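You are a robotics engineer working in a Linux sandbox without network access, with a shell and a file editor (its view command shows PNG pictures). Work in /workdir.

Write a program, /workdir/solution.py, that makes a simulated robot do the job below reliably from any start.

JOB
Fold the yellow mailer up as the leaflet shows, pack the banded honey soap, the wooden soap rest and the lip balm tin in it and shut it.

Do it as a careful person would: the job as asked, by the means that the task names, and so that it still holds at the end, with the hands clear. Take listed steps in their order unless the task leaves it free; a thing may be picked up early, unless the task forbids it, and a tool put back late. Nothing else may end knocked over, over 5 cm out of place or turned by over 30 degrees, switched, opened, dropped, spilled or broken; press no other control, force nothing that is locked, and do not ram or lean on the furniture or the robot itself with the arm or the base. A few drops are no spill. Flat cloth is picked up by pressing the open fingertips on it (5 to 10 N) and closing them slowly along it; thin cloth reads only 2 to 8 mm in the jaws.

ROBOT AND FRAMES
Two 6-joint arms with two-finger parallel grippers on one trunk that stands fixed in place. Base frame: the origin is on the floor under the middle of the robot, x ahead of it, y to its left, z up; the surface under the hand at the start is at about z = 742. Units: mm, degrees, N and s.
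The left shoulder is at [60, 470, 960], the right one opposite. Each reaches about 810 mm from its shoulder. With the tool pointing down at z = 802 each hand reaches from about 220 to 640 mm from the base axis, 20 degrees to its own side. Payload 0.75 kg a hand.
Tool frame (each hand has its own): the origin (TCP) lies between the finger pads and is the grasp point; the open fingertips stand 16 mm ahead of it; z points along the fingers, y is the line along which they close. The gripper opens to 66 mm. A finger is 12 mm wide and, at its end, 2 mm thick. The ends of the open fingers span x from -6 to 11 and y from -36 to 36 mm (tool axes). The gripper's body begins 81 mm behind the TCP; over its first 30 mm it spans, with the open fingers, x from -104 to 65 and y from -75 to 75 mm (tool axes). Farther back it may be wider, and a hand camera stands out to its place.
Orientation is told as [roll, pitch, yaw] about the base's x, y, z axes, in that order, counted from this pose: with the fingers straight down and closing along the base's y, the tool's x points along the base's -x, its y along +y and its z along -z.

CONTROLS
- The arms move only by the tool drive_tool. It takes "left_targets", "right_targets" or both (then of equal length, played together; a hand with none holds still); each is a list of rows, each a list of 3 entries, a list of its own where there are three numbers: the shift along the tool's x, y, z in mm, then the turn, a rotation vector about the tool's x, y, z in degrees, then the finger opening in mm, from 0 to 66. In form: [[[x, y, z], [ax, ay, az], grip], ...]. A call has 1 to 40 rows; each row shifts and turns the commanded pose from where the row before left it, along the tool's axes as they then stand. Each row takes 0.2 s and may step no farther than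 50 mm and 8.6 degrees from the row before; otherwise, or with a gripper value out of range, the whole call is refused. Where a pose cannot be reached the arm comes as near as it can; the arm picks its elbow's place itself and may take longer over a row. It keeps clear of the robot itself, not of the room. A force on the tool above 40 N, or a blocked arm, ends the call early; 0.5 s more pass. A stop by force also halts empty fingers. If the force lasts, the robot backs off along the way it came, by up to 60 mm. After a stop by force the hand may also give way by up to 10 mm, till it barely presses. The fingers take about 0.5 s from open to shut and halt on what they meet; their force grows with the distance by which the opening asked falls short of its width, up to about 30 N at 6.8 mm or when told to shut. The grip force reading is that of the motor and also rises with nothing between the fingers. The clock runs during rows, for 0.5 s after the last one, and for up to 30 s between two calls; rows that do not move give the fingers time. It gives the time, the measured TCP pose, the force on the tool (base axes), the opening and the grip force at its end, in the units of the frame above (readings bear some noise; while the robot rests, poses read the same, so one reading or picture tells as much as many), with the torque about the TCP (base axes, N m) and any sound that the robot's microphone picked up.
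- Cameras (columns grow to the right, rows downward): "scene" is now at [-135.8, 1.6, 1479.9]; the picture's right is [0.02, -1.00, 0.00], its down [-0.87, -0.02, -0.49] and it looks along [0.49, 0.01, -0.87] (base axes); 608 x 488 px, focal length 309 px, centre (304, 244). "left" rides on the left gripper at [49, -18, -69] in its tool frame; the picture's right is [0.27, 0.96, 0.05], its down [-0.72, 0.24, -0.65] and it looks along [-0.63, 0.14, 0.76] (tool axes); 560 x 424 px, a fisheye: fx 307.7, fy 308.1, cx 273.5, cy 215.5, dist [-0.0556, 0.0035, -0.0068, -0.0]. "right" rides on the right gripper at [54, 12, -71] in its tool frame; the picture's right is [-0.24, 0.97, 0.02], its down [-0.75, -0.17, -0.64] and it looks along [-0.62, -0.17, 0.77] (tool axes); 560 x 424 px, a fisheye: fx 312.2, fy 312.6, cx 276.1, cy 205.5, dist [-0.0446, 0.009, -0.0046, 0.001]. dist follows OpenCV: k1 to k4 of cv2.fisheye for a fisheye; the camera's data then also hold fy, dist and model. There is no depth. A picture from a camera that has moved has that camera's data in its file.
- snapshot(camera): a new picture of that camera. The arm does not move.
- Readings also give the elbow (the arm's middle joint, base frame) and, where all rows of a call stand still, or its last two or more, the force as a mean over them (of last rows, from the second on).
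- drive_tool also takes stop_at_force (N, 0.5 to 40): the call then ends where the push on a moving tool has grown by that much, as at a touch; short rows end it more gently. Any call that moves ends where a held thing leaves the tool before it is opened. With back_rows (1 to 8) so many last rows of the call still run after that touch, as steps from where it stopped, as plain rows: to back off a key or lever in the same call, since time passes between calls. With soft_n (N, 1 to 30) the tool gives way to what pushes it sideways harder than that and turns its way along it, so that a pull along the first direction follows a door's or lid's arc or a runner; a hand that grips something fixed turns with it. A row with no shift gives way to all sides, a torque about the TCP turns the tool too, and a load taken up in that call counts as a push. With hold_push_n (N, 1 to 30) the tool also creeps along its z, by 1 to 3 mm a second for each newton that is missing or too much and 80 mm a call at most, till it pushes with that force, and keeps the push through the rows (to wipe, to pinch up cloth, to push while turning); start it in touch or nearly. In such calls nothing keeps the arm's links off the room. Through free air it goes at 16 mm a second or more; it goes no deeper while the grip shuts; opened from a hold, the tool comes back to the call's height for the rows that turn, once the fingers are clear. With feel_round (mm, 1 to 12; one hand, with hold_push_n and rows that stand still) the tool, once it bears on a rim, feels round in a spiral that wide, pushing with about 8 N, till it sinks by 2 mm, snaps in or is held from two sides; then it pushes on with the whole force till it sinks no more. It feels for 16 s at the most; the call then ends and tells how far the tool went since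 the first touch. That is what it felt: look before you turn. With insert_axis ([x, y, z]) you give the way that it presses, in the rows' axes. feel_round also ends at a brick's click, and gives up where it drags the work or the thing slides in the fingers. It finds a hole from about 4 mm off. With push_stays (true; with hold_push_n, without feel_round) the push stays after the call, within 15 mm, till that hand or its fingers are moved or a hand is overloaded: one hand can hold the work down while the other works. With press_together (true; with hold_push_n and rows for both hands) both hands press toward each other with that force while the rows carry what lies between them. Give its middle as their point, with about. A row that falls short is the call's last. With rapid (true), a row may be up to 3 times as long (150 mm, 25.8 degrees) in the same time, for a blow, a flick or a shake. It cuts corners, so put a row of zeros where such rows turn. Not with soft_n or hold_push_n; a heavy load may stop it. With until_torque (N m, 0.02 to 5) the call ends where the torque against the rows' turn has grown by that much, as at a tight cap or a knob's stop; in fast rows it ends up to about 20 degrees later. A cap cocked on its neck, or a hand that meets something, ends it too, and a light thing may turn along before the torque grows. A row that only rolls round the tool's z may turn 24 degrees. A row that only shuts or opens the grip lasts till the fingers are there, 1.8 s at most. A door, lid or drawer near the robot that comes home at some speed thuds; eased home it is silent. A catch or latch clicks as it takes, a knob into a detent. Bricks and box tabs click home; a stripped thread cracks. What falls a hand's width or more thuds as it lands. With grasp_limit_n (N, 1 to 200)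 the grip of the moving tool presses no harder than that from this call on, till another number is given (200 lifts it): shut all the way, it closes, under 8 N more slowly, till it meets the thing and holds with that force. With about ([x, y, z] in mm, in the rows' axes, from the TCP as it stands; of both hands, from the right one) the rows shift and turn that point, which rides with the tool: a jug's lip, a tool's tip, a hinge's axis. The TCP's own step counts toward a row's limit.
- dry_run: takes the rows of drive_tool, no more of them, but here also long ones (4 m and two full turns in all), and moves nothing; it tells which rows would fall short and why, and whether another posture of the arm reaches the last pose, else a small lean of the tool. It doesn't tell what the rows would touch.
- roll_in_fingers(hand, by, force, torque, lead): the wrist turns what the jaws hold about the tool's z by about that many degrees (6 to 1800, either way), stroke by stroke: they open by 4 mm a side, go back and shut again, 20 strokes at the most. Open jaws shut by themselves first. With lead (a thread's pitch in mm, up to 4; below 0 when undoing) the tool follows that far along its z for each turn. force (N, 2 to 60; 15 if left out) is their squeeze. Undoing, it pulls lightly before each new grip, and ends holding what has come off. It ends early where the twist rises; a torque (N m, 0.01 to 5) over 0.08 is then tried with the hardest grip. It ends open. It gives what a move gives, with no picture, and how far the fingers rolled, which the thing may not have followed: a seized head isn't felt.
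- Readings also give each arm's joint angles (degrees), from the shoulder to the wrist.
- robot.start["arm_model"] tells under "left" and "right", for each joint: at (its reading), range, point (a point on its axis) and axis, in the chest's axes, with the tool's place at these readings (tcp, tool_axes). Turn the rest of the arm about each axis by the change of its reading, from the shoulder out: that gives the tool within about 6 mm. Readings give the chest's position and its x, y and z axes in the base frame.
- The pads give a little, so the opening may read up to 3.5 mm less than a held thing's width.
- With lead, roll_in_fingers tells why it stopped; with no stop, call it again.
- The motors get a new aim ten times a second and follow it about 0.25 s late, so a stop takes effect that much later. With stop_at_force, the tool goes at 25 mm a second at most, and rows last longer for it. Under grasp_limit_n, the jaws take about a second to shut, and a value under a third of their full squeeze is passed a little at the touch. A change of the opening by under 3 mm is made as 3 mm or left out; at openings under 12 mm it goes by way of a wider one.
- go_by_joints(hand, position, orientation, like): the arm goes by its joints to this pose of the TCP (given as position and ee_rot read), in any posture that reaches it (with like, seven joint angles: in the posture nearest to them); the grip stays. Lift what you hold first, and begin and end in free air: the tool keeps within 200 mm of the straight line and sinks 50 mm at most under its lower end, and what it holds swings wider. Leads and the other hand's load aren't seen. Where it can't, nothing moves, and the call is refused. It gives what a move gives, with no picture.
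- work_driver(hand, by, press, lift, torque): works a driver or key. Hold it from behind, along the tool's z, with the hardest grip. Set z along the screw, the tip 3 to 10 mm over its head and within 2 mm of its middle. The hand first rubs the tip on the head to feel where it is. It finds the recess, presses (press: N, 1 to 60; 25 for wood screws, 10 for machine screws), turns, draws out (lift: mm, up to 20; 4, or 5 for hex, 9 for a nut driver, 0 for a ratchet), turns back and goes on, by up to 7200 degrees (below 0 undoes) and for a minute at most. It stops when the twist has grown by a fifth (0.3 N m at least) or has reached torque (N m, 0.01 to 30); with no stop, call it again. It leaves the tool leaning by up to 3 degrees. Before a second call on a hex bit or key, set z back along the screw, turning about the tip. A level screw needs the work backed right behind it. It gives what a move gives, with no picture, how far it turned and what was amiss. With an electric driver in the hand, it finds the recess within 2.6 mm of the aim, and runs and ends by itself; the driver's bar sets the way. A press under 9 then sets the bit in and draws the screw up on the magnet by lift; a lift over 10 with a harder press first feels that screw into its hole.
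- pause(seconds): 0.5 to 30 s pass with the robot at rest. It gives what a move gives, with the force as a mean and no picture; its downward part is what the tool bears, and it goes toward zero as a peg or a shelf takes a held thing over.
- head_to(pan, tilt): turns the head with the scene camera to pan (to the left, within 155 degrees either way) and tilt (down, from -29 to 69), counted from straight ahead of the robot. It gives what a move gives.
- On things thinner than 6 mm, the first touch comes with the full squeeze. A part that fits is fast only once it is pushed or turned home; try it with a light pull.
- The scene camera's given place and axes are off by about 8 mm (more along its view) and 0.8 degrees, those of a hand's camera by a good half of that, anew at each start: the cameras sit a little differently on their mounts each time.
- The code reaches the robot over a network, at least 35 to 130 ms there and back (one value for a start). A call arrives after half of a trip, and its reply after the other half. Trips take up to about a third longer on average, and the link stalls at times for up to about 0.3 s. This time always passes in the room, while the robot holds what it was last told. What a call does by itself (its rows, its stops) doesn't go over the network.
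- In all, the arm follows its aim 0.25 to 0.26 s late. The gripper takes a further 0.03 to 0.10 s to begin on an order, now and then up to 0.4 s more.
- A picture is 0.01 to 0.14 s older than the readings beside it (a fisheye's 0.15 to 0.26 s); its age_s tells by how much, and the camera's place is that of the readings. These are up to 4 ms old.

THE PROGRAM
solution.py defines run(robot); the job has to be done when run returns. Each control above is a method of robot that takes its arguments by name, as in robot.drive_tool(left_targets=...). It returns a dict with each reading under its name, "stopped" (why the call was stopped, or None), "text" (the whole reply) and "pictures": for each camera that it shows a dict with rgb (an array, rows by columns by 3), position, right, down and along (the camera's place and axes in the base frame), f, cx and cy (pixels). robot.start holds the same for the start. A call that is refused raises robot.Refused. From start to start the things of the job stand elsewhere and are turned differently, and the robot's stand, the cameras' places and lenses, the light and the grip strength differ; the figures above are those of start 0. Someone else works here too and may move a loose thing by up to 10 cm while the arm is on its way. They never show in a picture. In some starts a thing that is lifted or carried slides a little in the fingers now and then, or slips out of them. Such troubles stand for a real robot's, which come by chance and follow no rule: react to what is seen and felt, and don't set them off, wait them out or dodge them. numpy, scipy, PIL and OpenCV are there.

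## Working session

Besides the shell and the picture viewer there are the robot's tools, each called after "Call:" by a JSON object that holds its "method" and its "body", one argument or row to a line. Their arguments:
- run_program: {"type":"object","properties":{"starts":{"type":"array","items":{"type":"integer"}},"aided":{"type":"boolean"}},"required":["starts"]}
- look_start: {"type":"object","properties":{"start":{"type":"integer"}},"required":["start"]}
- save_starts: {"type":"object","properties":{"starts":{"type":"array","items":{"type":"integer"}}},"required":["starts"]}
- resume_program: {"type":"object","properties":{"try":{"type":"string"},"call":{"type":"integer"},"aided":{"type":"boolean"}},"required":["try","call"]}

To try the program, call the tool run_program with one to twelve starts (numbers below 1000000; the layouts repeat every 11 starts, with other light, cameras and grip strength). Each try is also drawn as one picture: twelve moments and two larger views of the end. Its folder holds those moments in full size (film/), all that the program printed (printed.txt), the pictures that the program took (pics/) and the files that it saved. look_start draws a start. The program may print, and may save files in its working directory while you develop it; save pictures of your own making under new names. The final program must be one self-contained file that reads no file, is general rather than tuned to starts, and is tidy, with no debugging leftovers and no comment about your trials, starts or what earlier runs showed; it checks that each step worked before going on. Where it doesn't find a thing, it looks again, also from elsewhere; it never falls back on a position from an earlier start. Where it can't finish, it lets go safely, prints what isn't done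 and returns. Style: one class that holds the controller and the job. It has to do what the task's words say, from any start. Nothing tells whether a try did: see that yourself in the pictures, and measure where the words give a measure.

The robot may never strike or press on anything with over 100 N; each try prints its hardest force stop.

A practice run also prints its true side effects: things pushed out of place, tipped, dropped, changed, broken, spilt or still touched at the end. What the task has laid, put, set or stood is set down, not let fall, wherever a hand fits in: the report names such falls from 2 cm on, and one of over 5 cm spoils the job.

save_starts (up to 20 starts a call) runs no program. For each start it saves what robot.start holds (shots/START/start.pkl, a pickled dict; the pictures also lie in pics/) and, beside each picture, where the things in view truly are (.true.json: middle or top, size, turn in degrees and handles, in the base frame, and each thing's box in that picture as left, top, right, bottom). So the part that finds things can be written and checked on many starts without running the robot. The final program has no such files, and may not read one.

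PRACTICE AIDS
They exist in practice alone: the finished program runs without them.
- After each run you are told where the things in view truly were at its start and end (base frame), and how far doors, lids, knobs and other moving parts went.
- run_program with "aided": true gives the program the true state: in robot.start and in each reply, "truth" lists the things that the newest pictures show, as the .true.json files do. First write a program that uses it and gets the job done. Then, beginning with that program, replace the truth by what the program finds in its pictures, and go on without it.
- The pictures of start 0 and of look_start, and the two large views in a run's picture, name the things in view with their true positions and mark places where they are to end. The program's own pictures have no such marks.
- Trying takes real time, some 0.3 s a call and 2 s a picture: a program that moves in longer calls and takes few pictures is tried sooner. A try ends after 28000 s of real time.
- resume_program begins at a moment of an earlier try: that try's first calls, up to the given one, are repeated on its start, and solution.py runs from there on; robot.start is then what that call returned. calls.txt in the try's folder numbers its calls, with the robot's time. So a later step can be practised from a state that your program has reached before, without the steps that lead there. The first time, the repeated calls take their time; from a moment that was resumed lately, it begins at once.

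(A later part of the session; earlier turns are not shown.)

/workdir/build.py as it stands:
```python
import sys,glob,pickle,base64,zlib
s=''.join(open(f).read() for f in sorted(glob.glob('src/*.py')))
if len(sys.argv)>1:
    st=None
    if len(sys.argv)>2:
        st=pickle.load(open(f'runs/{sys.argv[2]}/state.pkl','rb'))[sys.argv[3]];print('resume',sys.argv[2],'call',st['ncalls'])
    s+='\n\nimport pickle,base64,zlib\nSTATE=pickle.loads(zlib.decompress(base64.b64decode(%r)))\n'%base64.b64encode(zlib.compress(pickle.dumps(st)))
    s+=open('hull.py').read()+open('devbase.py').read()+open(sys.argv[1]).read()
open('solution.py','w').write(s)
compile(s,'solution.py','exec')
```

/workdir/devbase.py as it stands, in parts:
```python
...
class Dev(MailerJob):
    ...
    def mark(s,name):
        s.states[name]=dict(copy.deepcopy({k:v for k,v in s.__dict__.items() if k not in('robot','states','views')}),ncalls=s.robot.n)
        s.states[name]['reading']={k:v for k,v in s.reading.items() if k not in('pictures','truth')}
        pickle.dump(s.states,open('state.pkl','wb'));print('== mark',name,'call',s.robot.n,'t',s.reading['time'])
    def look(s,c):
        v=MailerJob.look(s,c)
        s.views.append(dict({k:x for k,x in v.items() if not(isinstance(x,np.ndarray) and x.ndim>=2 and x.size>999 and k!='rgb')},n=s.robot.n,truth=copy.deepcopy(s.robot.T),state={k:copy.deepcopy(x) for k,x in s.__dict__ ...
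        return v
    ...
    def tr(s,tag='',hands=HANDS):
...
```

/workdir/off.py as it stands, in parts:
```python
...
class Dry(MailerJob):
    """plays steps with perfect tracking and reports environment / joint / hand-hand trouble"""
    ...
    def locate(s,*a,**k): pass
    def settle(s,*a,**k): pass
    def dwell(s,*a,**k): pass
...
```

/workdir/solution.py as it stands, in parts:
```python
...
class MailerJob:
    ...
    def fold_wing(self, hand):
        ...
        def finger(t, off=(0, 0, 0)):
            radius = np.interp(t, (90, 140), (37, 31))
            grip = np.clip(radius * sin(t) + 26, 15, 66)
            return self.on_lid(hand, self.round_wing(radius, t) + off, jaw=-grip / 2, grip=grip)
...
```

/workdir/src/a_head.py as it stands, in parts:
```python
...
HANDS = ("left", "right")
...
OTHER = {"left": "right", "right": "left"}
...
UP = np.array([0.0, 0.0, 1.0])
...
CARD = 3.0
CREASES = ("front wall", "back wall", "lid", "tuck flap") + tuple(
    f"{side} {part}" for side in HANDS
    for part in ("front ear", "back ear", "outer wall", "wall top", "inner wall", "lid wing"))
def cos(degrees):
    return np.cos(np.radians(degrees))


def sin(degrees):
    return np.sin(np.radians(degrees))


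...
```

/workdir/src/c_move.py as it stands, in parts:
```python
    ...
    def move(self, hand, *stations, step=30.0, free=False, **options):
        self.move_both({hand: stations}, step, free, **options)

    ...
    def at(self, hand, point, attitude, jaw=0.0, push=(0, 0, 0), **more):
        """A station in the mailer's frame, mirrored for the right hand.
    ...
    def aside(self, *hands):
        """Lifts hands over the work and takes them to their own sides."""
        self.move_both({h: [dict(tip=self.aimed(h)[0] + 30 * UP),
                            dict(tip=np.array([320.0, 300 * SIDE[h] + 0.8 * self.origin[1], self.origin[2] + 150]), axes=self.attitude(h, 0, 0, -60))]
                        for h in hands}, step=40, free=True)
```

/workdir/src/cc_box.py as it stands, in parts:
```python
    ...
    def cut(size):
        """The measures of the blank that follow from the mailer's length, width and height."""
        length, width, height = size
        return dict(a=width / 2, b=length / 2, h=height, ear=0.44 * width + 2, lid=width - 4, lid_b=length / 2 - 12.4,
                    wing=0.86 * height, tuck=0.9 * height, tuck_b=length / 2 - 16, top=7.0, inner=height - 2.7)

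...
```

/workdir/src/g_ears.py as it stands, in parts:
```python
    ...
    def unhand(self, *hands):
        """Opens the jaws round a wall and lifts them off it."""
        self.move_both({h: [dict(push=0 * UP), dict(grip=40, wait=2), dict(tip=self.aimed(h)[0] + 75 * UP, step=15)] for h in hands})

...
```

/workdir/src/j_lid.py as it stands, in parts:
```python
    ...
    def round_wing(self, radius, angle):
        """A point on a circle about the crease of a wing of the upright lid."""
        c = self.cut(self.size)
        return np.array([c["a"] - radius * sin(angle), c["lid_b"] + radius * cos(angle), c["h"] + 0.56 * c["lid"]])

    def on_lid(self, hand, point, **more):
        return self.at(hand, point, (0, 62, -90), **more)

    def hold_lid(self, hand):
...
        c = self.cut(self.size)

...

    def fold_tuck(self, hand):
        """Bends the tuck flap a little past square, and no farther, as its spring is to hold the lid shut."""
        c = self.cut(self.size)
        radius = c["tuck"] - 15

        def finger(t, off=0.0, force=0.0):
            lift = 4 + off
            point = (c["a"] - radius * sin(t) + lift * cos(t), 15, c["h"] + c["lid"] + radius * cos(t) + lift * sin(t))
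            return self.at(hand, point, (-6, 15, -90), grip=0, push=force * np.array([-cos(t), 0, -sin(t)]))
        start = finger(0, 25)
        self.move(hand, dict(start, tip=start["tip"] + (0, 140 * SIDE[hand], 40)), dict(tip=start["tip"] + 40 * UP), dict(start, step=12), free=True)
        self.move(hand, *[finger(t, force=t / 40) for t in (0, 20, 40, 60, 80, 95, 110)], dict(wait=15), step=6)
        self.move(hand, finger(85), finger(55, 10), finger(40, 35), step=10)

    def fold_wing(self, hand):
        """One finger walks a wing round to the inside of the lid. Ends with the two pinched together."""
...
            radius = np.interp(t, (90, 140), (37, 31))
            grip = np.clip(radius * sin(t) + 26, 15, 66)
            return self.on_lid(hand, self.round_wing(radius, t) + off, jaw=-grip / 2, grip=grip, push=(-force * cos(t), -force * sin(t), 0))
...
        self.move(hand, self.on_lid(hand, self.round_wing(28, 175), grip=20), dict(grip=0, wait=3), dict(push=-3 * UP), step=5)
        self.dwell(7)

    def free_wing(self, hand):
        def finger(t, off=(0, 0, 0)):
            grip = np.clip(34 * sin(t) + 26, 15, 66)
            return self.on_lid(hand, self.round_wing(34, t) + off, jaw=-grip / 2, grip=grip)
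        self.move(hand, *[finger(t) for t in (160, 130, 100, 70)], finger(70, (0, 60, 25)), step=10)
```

View /workdir/view/m.png

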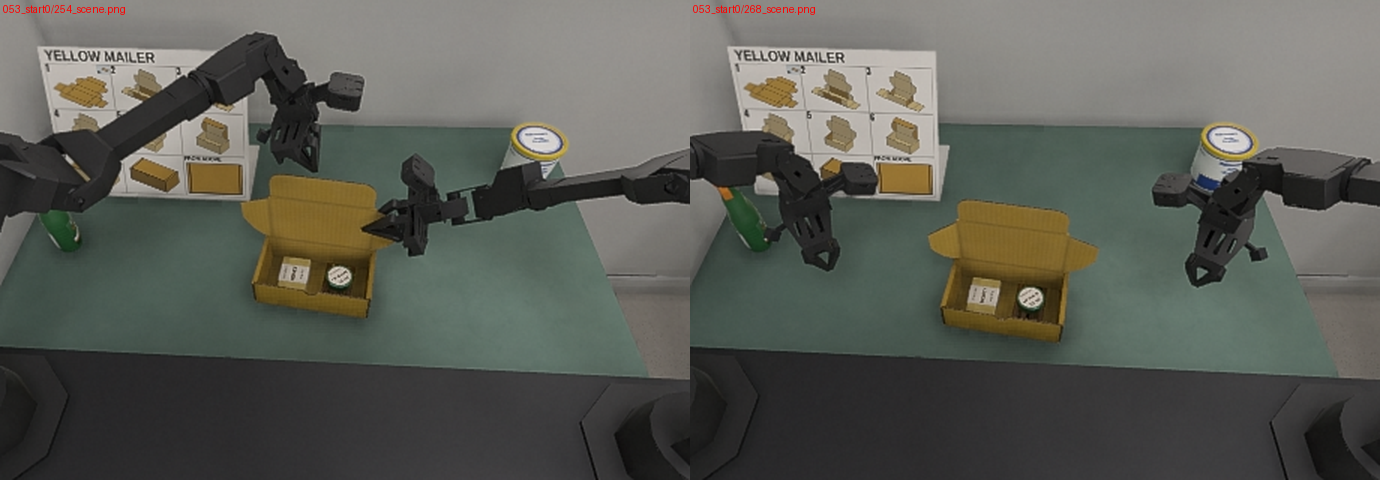

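```bash
cd /workdir
python3 - <<'E'
s=open('src/j_lid.py').read()
i=s.index("    def hold_lid");j=s.index("    def fold_tuck")
s=s[:i]+'''    def hold_lid(self, hand):
        """Takes the upright lid from above, over the tuck flap, and presses the mailer on the table with it."""
        c = self.cut(self.size)

        def above(height, v=5, u=0, **more):
            return self.at(hand, (c["a"] + u, v, c["h"] + c["lid"] + height), (0, 20, 90), **more)
        self.move(hand, above(c["tuck"] + 25, 190, -60, grip=66), above(c["tuck"] + 22, 25), free=True)
        self.move(hand, above(-12, step=12), dict(grip=0, wait=3), dict(push=-7 * UP))

'''+s[j:]
i=s.index("        self.move(hand, finger(0, (0, 30, 85))");j=s.index("        self.move(hand, self.on_lid(hand, self.round_wing(28, 175)")
s=s[:i]+'''        self.move(hand, finger(0, (0, 30, 85)), finger(0, (25, 35, 30)), dict(finger(0, (25, 0, 0)), step=15), free=True)
        for t in range(-10, 151, 20):
            self.move(hand, finger(t, force=np.interp(t, (-10, 30), (0, 2.5))), step=8)
'''+s[j:]
s=s.replace('''        def finger(t, off=(0, 0, 0)):
            radius = np.interp(t, (90, 140), (37, 31))''','''        def finger(t, off=(0, 0, 0), force=0.0):
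            radius = np.interp(t, (90, 140), (37, 31))''').replace("self.round_wing(radius, t) + off, jaw=-grip / 2, grip=grip)","self.round_wing(radius, t) + off, jaw=-grip / 2, grip=grip, push=(-force * cos(t), -force * sin(t), 0))")
open('src/j_lid.py','w').write(s)
E
cat > t.py <<'E'
from off import *
F={k:90 for k in CREASES if 'wall' in k or 'ear' in k}
for i,c in enumerate([(380,0,(212,114,61)),(380,50,(186,113,54)),(380,50,(210,99,58))]):
    D=Dry(*c,folds=F,show=0)
    for h in HANDS: D.show=i==1;D.hold_lid(OTHER[h]);D.show=0;D.fold_wing(h);D.free_wing(h);D.unhand(OTHER[h]);D.aside(*HANDS)
E
python3 t.py | sed 's/array//g; s/  */ /g'
cat > e7.py <<'E'

def experiment(J):
    for h in HANDS:
        J.look('scene');J.locate()
        J.hold_lid(OTHER[h]);J.locate();J.fold_wing(h);J.mark('pinch'+h);J.free_wing(h);J.unhand(OTHER[h]);J.aside(*HANDS)
    J.look('scene');J.locate();J.tr('end');J.mark('wings')
E
python3 build.py e7.py 052_start0 packed
```

```text
## 380 0 (212, 114, 61)
## 380 50 (186, 113, 54)
hold_lid 6 32 {} (([ 57., -25., 234.]), ([ 48., 44., 39., 13., 78., 138.]), '')
hold_lid 7 13 {} (([ 56., -5., 151.]), ([ 49., 52., 39., 13., 72., 137.]), 'fp0/lid -1,fp12/tf -1,fm0/lid -1,fm12/tf -0')
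hold_lid 6 32 {} (([ 56., 25., 234.]), ([ -40., 28., 67., -16., 73., -127.]), '')
hold_lid 7 13 {} (([ 56., 5., 151.]), ([ -42., 35., 72., -17., 61., -125.]), 'fp-0/lid -1,fp12/tf -0,fm-0/lid -1,fm12/tf -0')
## 380 50 (210, 99, 58)
resume 052_start0 call 196
```

Call:
{"method": "resume_program", "body": {
  "try": "052_start0",
  "call": 196,
  "aided": true
}}

```text
start 0: the program ran to its end; ended at 710 s after 37 calls; force stops 0; side effects: none; picture: runs/054_start0/film.png
truly, at the start (base frame, mm): yellow mailer middle [333.0, -40.0, 744.0], turned -99.0 degrees; banded honey soap middle [450.0, 317.0, 753.0], turned 56.0 degrees; yellow mailer inside top [337.0, -41.0, 745.0], turned -99.0 degrees; wooden soap rest middle [491.0, -316.0, 751.0], turned 89.0 degrees; lip balm tin middle [370.0, -297.0, 752.0], turned -73.0 degrees; yellow mailer left outer wall middle [355.0, 95.0, 744.0], turned to -0.0 degrees (shut 90.0, open 0.0); yellow mailer left wall top middle [360.0, 128.0, 744.0], turned to 0.0 degrees (shut 90.0, open 0.0); yellow mailer left front ear middle [268.0, 99.0, 744.0], turned to -0.0 degrees (shut 90.0, open 0.0); yellow mailer left inner wall middle [365.0, 161.0, 744.0], turned to 0.0 degrees (shut 90.0, open 0.0); yellow mailer left back ear middle [438.0, 72.0, 744.0], turned to 0.0 degrees (shut 90.0, open 0.0); yellow mailer front wall middle [246.0, -26.0, 744.0], turned to 0.0 degrees (shut 90.0, open 0.0); yellow mailer back wall middle [419.0, -55.0, 744.0], turned to -0.0 degrees (shut 90.0, open 0.0); yellow mailer right inner wall middle [300.0, -242.0, 744.0], turned to 0.0 degrees (shut 90.0, open 0.0); yellow mailer right wall top middle [305.0, -209.0, 744.0], turned to 0.0 degrees (shut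 90.0, open 0.0); yellow mailer right outer wall middle [311.0, -175.0, 744.0], turned to 0.0 degrees (shut 90.0, open 0.0); yellow mailer left lid wing middle [523.0, 47.0, 744.0], turned to 0.0 degrees (shut 90.0, open 0.0)
truly, at the end (base frame, mm): yellow mailer middle [384.0, 14.0, 744.0], turned -99.0 degrees; banded honey soap middle [394.0, 56.0, 756.0], turned -7.0 degrees; yellow mailer inside top [389.0, 13.0, 745.0], turned -99.0 degrees; wooden soap rest middle [381.0, -29.0, 754.0], turned 170.0 degrees; lip balm tin middle [382.0, -31.0, 771.0], turned -52.0 degrees; yellow mailer right lid wing middle [406.0, -80.0, 861.0], turned to 102.6 degrees (shut 90.0, open 0.0); yellow mailer right wall top middle [369.0, -88.0, 805.0], turned to 92.9 degrees (shut 90.0, open 0.0); yellow mailer left wall top middle [400.0, 116.0, 805.0], turned to 87.1 degrees (shut 90.0, open 0.0); yellow mailer right outer wall middle [369.0, -91.0, 775.0], turned to 89.6 degrees (shut 90.0, open 0.0); yellow mailer left lid wing middle [432.0, 97.0, 861.0], turned to 102.6 degrees (shut 90.0, open 0.0); yellow mailer left outer wall middle [400.0, 119.0, 775.0], turned to 89.6 degrees (shut 90.0, open 0.0); yellow mailer right inner wall middle [370.0, -84.0, 775.0], turned to 86.4 degrees (shut 90.0, open 0.0); yellow mailer left inner wall middle [399.0, 112.0, 775.0], turned to 92.2 degrees (shut 90.0, open 0.0); surface cleaner bottle middle [467.0, 537.0, 855.0], turned 35.0 degrees; yellow mailer front wall middle [328.0, 22.0, 774.0], turned to 90.5 degrees (shut 90.0, open 0.0); yellow mailer tuck flap middle [441.0, 5.0, 943.0], turned to -0.0 degrees (shut 90.0, open 0.0)
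truly, parts that move: yellow mailer left outer wall turns from 90 (shut) to 0 (open) degrees: -0 at the start, -0 to 89.6 on the way, 89.6 at the end; yellow mailer left wall top turns from 90 (shut) to 0 (open) degrees: 0 at the start, 0 to 87.1 on the way, 87.1 at the end; yellow mailer left front ear turns from 90 (shut) to 0 (open) degrees: -0 at the start, -0 to -0 on the way, -0 at the end; yellow mailer left inner wall turns from 90 (shut) to 0 (open) degrees: 0 at the start, 0 to 92.2 on the way, 92.2 at the end; yellow mailer left back ear turns from 90 (shut) to 0 (open) degrees: 0 at the start, 0 to 0 on the way, 0 at the end; yellow mailer front wall turns from 90 (shut) to 0 (open) degrees: 0 at the start, 0 to 90.6 on the way, 90.5 at the end; yellow mailer back wall turns from 90 (shut) to 0 (open) degrees: -0 at the start, -0 to 90.6 on the way, 90.4 at the end; yellow mailer right inner wall turns from 90 (shut) to 0 (open) degrees: 0 at the start, 0 to 86.4 on the way, 86.4 at the end
```

```bash
cd /workdir && ./p
```

```text
## /workdir/runs/054_start0
198 hold_lid: R[55 -27 242] m[-2 -2 -7] F[-3 -3 -1] g66:0 <> bw=91 fw=91 liw=92 low=90 lwt=87 riw=86 row=90 rwt=93
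199 hold_lid: R[56 -7 152] m[-1 -2 -8] F[0 -1 12] g2:30 <rail90/tf -1,fp0/lid -1,fp18/tf 1,fm0/lid -0,fm18/tf 1> 
201 fold_wing: L[74 131 121] m[1 1 -2] F[4 -1 -2] g19:0 <fm24/llw 0> llw=6
202 fold_wing: L[66 129 121] m[-1 0 -2] F[6 0 -1] g32:0 <fm21/llw 0> llw=22
203 fold_wing: L[61 127 121] m[0 2 -2] F[4 2 0] g44:0 <fm-0/llw 1> llw=34
204 fold_wing: L[53 115 120] m[-2 -1 -3] F[4 1 -2] g54:0 <fm-0/llw 1> llw=60
205 fold_wing: L[48 102 120] m[-5 -3 -3] F[2 1 -2] g61:0 <fm-0/llw -0> llw=81
206 fold_wing: L[49 90 121] m[-3 -3 -1] F[-3 2 1] g61:1 <fm0/llw -0> llw=99
207 fold_wing: L[52 81 121] m[-2 -1 -2] F[-3 2 1] g58:1 <fm-0/llw -0> llw=114
208 fold_wing: L[58 72 121] m[1 0 -2] F[-5 2 1] g51:1 <fm-0/llw -1> llw=135
209 fold_wing: L[63 68 121] m[1 2 -2] F[-3 1 2] g41:1 <fm-0/llw -1> llw=154
210 fold_wing: L[54 67 119] m[0 2 -4] F[4 -2 0] g5:30 <fp-0/lid -1,fp21/llw 1,fm-0/lid 3,fm0/llw -1> llw=172
== mark pinchleft call 211 t 645.5
212 free_wing: L[52 166 145] m[-2 1 -3] F[2 0 -2] g60:0 <> llw=103
213 unhand: R[57 -7 228] m[0 -2 -7] F[-3 -5 -2] g40:0 <> 
217 hold_lid: L[57 5 156] m[0 0 -4] F[-3 2 13] g2:30 <rail90/tf 1,fp0/lid -1,fp15/tf -0,fm-0/lid 0,fm15/tf 2> 
219 fold_wing: R[75 -131 122] m[2 -1 -1] F[3 1 -1] g20:0 <fp27/rlw 2> rlw=8
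220 fold_wing: R[68 -129 123] m[1 1 0] F[4 2 -3] g32:0 <fp24/rlw 2> rlw=22
221 fold_wing: R[59 -125 123] m[-1 1 0] F[5 0 -2] g44:0 <fp0/rlw 3> rlw=42
222 fold_wing: R[52 -115 124] m[-4 2 1] F[0 -3 -1] g54:0 <fp0/rlw 2> rlw=64
223 fold_wing: R[49 -103 123] m[-4 3 0] F[-1 -3 2] g61:0 <fp0/rlw 1> rlw=82
224 fold_wing: R[48 -90 123] m[-3 3 0] F[-1 -2 1] g61:0 <fp-0/rlw 1> rlw=100
225 fold_wing: R[52 -79 123] m[-2 2 0] F[-2 -3 1] g58:0 <fp-0/rlw -0> rlw=117
226 fold_wing: R[58 -71 123] m[0 1 0] F[-4 -3 2] g51:0 <fp-0/rlw -1> rlw=135
227 fold_wing: R[63 -66 123] m[0 0 0] F[-3 -2 1] g41:1 <fp-0/rlw -1> rlw=154
228 fold_wing: R[55 -66 121] m[0 -1 -2] F[4 5 0] g6:30 <fp0/lid 2,fp0/rlw -1,fm-0/lid 0> box[0 0 0] y-1 t0 rlw=172
== mark pinchright call 229 t 696.4
230 free_wing: R[52 -165 148] m[-2 0 0] F[2 1 -1] g57:0 <> box[-1 0 0] y-1 t0 rlw=103
231 unhand: L[57 5 221] m[0 0 -13] F[0 -1 -2] g40:0 <> box[-1 0 0] y-1 t0 
233 end: L[-115 282 152] m[0 0 2] F[2 -1 0] g40:0 <> R[-16 -310 152] m[1 0 2] F[2 1 -1] g57:0 <> 
== mark wings call 233 t 709.5
. 
```

```bash
cd /workdir
cat > src/j_lid.py <<'E'

    # ------------------------------------------------------------------ lid

    def hold_lid(self, hand):
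        """Takes the upright lid from above, over the tuck flap, and presses the mailer on the table with it."""
        c = self.cut(self.size)

        def above(height, v=5, u=0, **more):
            return self.at(hand, (c["a"] + u, v, c["h"] + c["lid"] + height), (0, 16, 90), **more)
        self.move(hand, above(c["tuck"] + 25, 190, -60, grip=66), above(c["tuck"] + 22, 20), free=True)
        self.move(hand, above(-8, step=12), free=True)
        self.move(hand, dict(grip=0, wait=3), dict(push=-7 * UP))

    def fold_wing(self, hand):
        """One finger walks a wing round to the inside of the upright lid, then the jaws pinch it flat."""
        c = self.cut(self.size)

        def round_wing(radius, t, off=(0, 0, 0), **more):
            point = (c["a"] - radius * sin(t), c["lid_b"] + radius * cos(t), c["h"] + 0.56 * c["lid"])
            return self.at(hand, np.add(point, off), (0, 62, -90), **more)

        def finger(t, off=(0, 0, 0), force=0.0):
            radius = c["wing"] - np.interp(t, (90, 140), (15, 20))
            grip = np.clip(radius * sin(t) + 26, 15, 66)
            return round_wing(radius, t, off, jaw=-grip / 2, grip=grip, push=(-force * cos(t), -force * sin(t), 0))
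        self.move(hand, finger(0, (0, 30, 85)), finger(0, (25, 35, 30)), dict(finger(0, (25, 0, 0)), step=15), free=True)
        self.move(hand, *[finger(t, force=np.interp(t, (-10, 30), (0, 2.5))) for t in range(-10, 151, 20)], step=4)
        self.move(hand, round_wing(28, 175, grip=20), dict(grip=0, wait=3), step=5)
        self.dwell(6)
        self.move(hand, *[finger(t) for t in (160, 130, 100, 70)], finger(70, (0, 60, 25)), step=10)

    def hold_side(self, hand, force=13):
        """Presses the mailer on the table with both fingertips on the top of a side wall."""
        def top(above, out=0.0, **more):
            return self.at(hand, (32 - self.size[1] / 2, self.size[0] / 2 - 7 + out, self.size[2] + 5 + above), (0, 24, 90), **more)
        self.move(hand, top(60, 70, grip=46), top(12, step=12), top(10), free=True)
        self.settle(hand)
        self.move(hand, top(0, step=3), dict(push=-force * UP, wait=1))

    def on_tuck(self, lid, tuck, radius, v, off=0.0):
        """A point this far along the tuck flap and off its outer face, with the lid and the flap at these angles."""
        c = self.cut(self.size)
        return np.array([c["a"] - c["lid"] * sin(lid) - radius * sin(lid + tuck) + off * cos(lid + tuck), v,
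                         c["h"] + CARD / 2 + c["lid"] * cos(lid) + radius * cos(lid + tuck) + off * sin(lid + tuck)])

    def bend_tuck(self, hand):
        """Takes the tuck flap and bends it square, and no farther, as its spring is to hold the lid shut."""
        def pinched(t, radius=18, **more):
            lid = -t / 9
            return self.at(hand, self.on_tuck(lid, t, radius, 10 + radius / 2), (0, 22, -90, -lid - t), **more)
        self.move(hand, pinched(0, 80, grip=60), free=True)
        self.move(hand, pinched(0, step=12), free=True)
        self.move(hand, dict(grip=0, wait=3), *[pinched(t, push=-3 * UP) for t in range(0, 97, 12)])
        self.dwell(5)
        self.move(hand, pinched(75), pinched(58), dict(grip=40, wait=2), pinched(58, 80, step=12))

    def shut_lid(self, hand):
        """Brings the lid down with its front edge in the open jaws, so that the tuck flap goes in behind the front wall."""
        radius = self.cut(self.size)["tuck"] - 24

        def finger(lid, tuck, force=0.0, off=1.5, grip=66):
            way = lid + tuck
            return self.at(hand, self.on_tuck(lid, tuck, radius, -20, off), (np.interp(lid, (0, 55), (0, 18)), 16, 90), grip / 2, grip=grip,
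                           push=force * np.array([-cos(way), 0, -sin(way)]))
        lid, tuck = self.folds["lid"], self.folds["tuck flap"]
        self.move(hand, finger(lid, tuck, off=45), dict(finger(lid, tuck, off=10), step=10), free=True)
        self.settle(hand)
        for angles in ((lid + 3, tuck + 8, 1), (10, 80, 2.5), (25, 95, 4), (40, 108, 5), (50, 114, 5.5)):
            self.move(hand, finger(*angles), step=4)
        for lid in (58, 64, 70):
            self.move(hand, finger(lid, 114, 5.5, grip=48), step=3)
E
cat > t.py <<'E'
from off import *
F={k:90 for k in CREASES if 'wall' in k or 'ear' in k};F.update({'left lid wing':103,'right lid wing':103})
for i,c in enumerate([(380,0,(212,114,61)),(380,50,(186,113,54)),(380,50,(210,99,58))]):
    D=Dry(*c,folds=F,show=i==0)
    D.hold_side('right');D.bend_tuck('left');D.folds['tuck flap']=57;D.shut_lid('left')
E
python3 t.py | sed 's/array//g; s/  */ /g'
```

```text
## 380 0 (212, 114, 61)
hold_side 4 35 {} (([-25., -99., 76.]), ([ 44., 25., 106., 31., 35., 111.]), '')
hold_side 6 6 {} (([-25., -99., 66.]), ([ 44., 27., 106., 32., 34., 109.]), 'fp0/row 2,fp0/rwt 0,fp0/riw 2,fm0/rfe 3,fm0/row 2,fm0/rwt 0,fm0/riw 2')
bend_tuck 5 10 {} (([ 57., 50., 253.]), ([-42., 32., 57., -17., 76., 50.]), '')
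bend_tuck 6 6 {} (([ 57., 19., 190.]), ([-45., 38., 58., -17., 69., 49.]), '')
bend_tuck 7 21 {} (([ 59., 19., 172.]), ([-64., 38., 105., 129., 59., -63.]), 'fp6/lid -1,fp6/tf -1,fm6/lid -1,fm6/tf -1')
bend_tuck 9 16 {} (([ 7., 50., 222.]), ([-64., 13., 109., 73., 30., -20.]), '')
shut_lid 9 39 {} (([ 69., -19., 200.]), ([ -48., 47., 40., -11., 76., -137.]), '')
shut_lid 12 5 {} (([ 56., -20., 186.]), ([ -49., 48., 40., -10., 78., -138.]), 'fp9/tf -1')
shut_lid 12 6 {} (([ 40., -20., 174.]), ([ -51., 44., 49., -8., 72., -139.]), '')
shut_lid 12 9 {} (([ 16., -19., 153.]), ([ -54., 38., 64., -3., 60., -143.]), 'fm18/lid 1,fm24/tf -1')
shut_lid 12 8 {} (([ 1., -19., 129.]), ([ -57., 36., 74., 3., 50., -149.]), 'fm54/tf -1')
shut_lid 12 5 {} (([ -6., -19., 113.]), ([ -59., 36., 78., 8., 44., -154.]), 'rail90/tf -0,fm84/tf -1')
shut_lid 14 7 {} (([-19., -19., 98.]), ([ -61., 36., 82., 12., 40., -159.]), 'rail101/tf -1')
shut_lid 14 4 {} (([-22., -19., 87.]), ([ -61., 36., 83., 13., 38., -160.]), 'rail101/tf -1')
shut_lid 14 4 {} (([-23., -19., 77.]), ([ -62., 37., 84., 13., 37., -161.]), 'rail111/tf -1')
## 380 50 (186, 113, 54)
bend_tuck 7 21 {'l jump': -22}
shut_lid 14 4 {'hands cam/cam': 13}
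## 380 50 (210, 99, 58)
bend_tuck 7 21 {'l jump': -22}
```

```bash
cd /workdir && ls && wc -l src/*.py && cat build.py && cat devbase.py
```

```text
build.py
dev.py
devbase.py
e1.py
e2.py
e3.py
e4.py
e5.py
e6.py
e7.py
f_fold_old.txt
hull.py
mont.py
off.py
p
pics
runs
shots
solution.py
src
start0
t.py
view
   95 src/a_head.py
   38 src/b_kin.py
  169 src/c_move.py
   52 src/cc_box.py
  221 src/d_see.py
  115 src/f_fold.py
   50 src/g_ears.py
   71 src/h_sides.py
   27 src/i_pack.py
   71 src/j_lid.py
  909 total
import sys,glob,pickle,base64,zlib
s=''.join(open(f).read() for f in sorted(glob.glob('src/*.py')))
if len(sys.argv)>1:
    st=None
    if len(sys.argv)>2:
        st=pickle.load(open(f'runs/{sys.argv[2]}/state.pkl','rb'))[sys.argv[3]];print('resume',sys.argv[2],'call',st['ncalls'])
    s+='\n\nimport pickle,base64,zlib\nSTATE=pickle.loads(zlib.decompress(base64.b64decode(%r)))\n'%base64.b64encode(zlib.compress(pickle.dumps(st)))
    s+=open('hull.py').read()+open('devbase.py').read()+open(sys.argv[1]).read()
open('solution.py','w').write(s)
compile(s,'solution.py','exec')
import time,copy
np.set_printoptions(precision=1,suppress=True,linewidth=200)
LOG=[];PICS=[];QUIET=['let_go']
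class Spy:
    def __init__(s,robot): s.r=robot;s.start=robot.start;s.Refused=robot.Refused;s.n=STATE['ncalls'] if STATE else 0;s.T={};s.fresh=set();s.eat(robot.start)
    def eat(s,r):
        for t in r.get('truth') or []: n=t['name'].replace('yellow mailer ','');s.T[n]=t;s.fresh.add(n)
    def __getattr__(s,k):
        def f(**kw):
            r=getattr(s.r,k)(**kw);s.n+=1;s.eat(r)
            ex=[l for l in r['text'].split('\n') if not l.startswith(('left_','right_','time','chest','head','left joints','right joints','taken','stops so far'))]
            if ex and k!='dry_run': print('  !!',s.n,k,ex)
            return r
        return f
class Dev(MailerJob):
    def __init__(s,robot):
        spy=Spy(robot)
        if STATE:
            MailerJob.__init__(s,spy);s.__dict__.update({k:v for k,v in STATE.items() if k!='ncalls'});s.robot=spy
        else: MailerJob.__init__(s,spy)
        s.states={};s.views=[]
    def mark(s,name):
        s.states[name]=dict(copy.deepcopy({k:v for k,v in s.__dict__.items() if k not in('robot','states','views')}),ncalls=s.robot.n)
        s.states[name]['reading']={k:v for k,v in s.reading.items() if k not in('pictures','truth')}
        pickle.dump(s.states,open('state.pkl','wb'));print('== mark',name,'call',s.robot.n,'t',s.reading['time'])
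    def look(s,c):
        v=MailerJob.look(s,c)
        s.views.append(dict({k:x for k,x in v.items() if not(isinstance(x,np.ndarray) and x.ndim>=2 and x.size>999 and k!='rgb')},n=s.robot.n,truth=copy.deepcopy(s.robot.T),state={k:copy.deepcopy(x) for k,x in s.__dict__.items() if k in('origin','yaw','size','zero','mount','folds')}))
        return v
    def true_pose(s):
        m=s.robot.T['yellow mailer'];return np.array(m['centre']),m['yaw']+90
    def true_frame(s):
        c,y=s.true_pose()
        if not hasattr(s,'toff'): s.toff=(s.origin-c,s.yaw-y)
        return c+s.toff[0],y+s.toff[1]
    def true_folds(s): return {n:t['now'] for n,t in s.robot.T.items() if n in CREASES}
    def sync(s):
        o,s.yaw=s.true_frame();s.origin=np.r_[o[:2],s.origin[2]];s.folds.update(s.true_folds())
    def near(s,h):
        keep=s.origin,s.yaw;s.origin,s.yaw=s.true_frame()
        r=near(s,h,*s.tip(h),s.reading[h+'_grip_width'],s.true_folds(),3);s.origin,s.yaw=keep;return r
    def je(s,h):
        q=s.read_joints(h);Jp=s.jacobian(h,q);R=s.forward(h,q)[1]
        ax=np.array([to_rotvec(s.forward(h,q+d)[1]@R.T) for d in np.eye(6)])
        tau=Jp.T@np.array(s.reading[h+'_wrist_force'])/1000+ax@(np.array(s.reading[h+'_moment'])-np.cross(R@TIP/1000,s.reading[h+'_wrist_force']))
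        print('      je',np.array2string(s.command[h]-q-s.sag[h],precision=2),'tau',np.array2string(-tau,precision=2))
    def note(s,tag): s.tr(tag,getattr(s,'last',HANDS))
    verbose=1
    def move_both(s,st,step=30.,free=False,**o):
        import sys
        f=sys._getframe(1)
        while f.f_code.co_name in('move',): f=f.f_back
        try: MailerJob.move_both(s,st,step,free,**o)
        except Hindered: s.tr('HINDERED '+f.f_code.co_name);print('   apart',apart(s,*[(*s.tip(h),s.grip[h]) for h in HANDS]));raise
        if Dev.verbose and hasattr(s,'toff') and (not free or Dev.verbose>1 or max(np.linalg.norm(s.miss(h)) for h in st)>7) and f.f_code.co_name not in QUIET: s.tr(f.f_code.co_name[-9:],list(st))
    def locate(s,*a,**k):
        s.sync()
        if PICS:
            for c in PICS: s.look(c)
    def send(s,plans,**o):
        r=MailerJob.send(s,plans,**o);s.last=list(plans)
        for h in plans:
            LOG.append((h,s.command[h],s.aim[h],s.read_joints(h),s.reading[h+'_wrist_force'],s.reading[h+'_moment'],s.drag[h],s.push[h]))
            if np.abs(s.read_joints(h)-s.command[h])[3:].max()>8: print('  WRIST',s.robot.n,h,s.read_joints(h)[3:],s.command[h][3:])
        return r
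    def dump(s): pickle.dump(s.views,open('views.pkl','wb'));pickle.dump(LOG,open('log.pkl','wb'))
    def tr(s,tag='',hands=HANDS):
        T=s.robot.T;ab=lambda n:''.join(w[0] for w in n.split()) if n!='lid' else n
        out=f'{s.robot.n} {tag}:'
        for h in hands:
            out+=f" {h[0].upper()}{s.in_mailer(s.tip(h)[0]).round().astype(int)} m{(s.miss(h)@turn(2,s.yaw)).round().astype(int)} F{(np.array(s.reading[h+'_wrist_force'])@turn(2,s.yaw)).round().astype(int)} g{s.reading[h+'_grip_width']:.0f}:{s.reading[h+'_finger_force']:.0f} <{s.near(h)}>"
        m=T.get('yellow mailer')
        if m:
            o,y=s.true_frame();out+=' '
            if np.abs(s.in_mailer(o)).max()>1.6 or abs(y-s.yaw)>.9 or m['tilt']: out+=f"box{s.in_mailer(o).round().astype(int)} y{y-s.yaw:.0f} t{m['tilt']} "
        last=Dev.__dict__.get('lastf',{})
        ch={n:t['now'] for n,t in sorted(T.items()) if 'now' in t and abs(t['now']-last.get(n,0))>1.5};Dev.lastf={**last,**ch}
        print(out+' '.join(f"{ab(n)}={x:.0f}" for n,x in ch.items()))
        s.robot.fresh=set()
def run(robot):
    J=Dev(robot)
    try: experiment(J)
    except Exception as e:
        import traceback;print('EXC',repr(e),[(f.name,f.line[:50]) for f in traceback.extract_tb(e.__traceback__)[1:]][-4:])
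    finally: J.dump();print('.'+' '*2600)
def true_thing(J,n):
    t=J.robot.T[n];return dict(place=(np.array(t['centre'])+J.toff[0])[:2],yaw=t['yaw']+J.toff[1],size=t['size'],round='tin' in n)
def thing_tr(J):
    o,y=J.true_frame()
    for n in ('banded honey soap','wooden soap rest','lip balm tin'):
        t=J.robot.T.get(n)
        if t: print('  ',n[-4:],((np.array(t['centre'])+J.toff[0]-o)@turn(2,y)).round(),t['yaw']-round(y),t.get('tilt'),end='')
    print()
```

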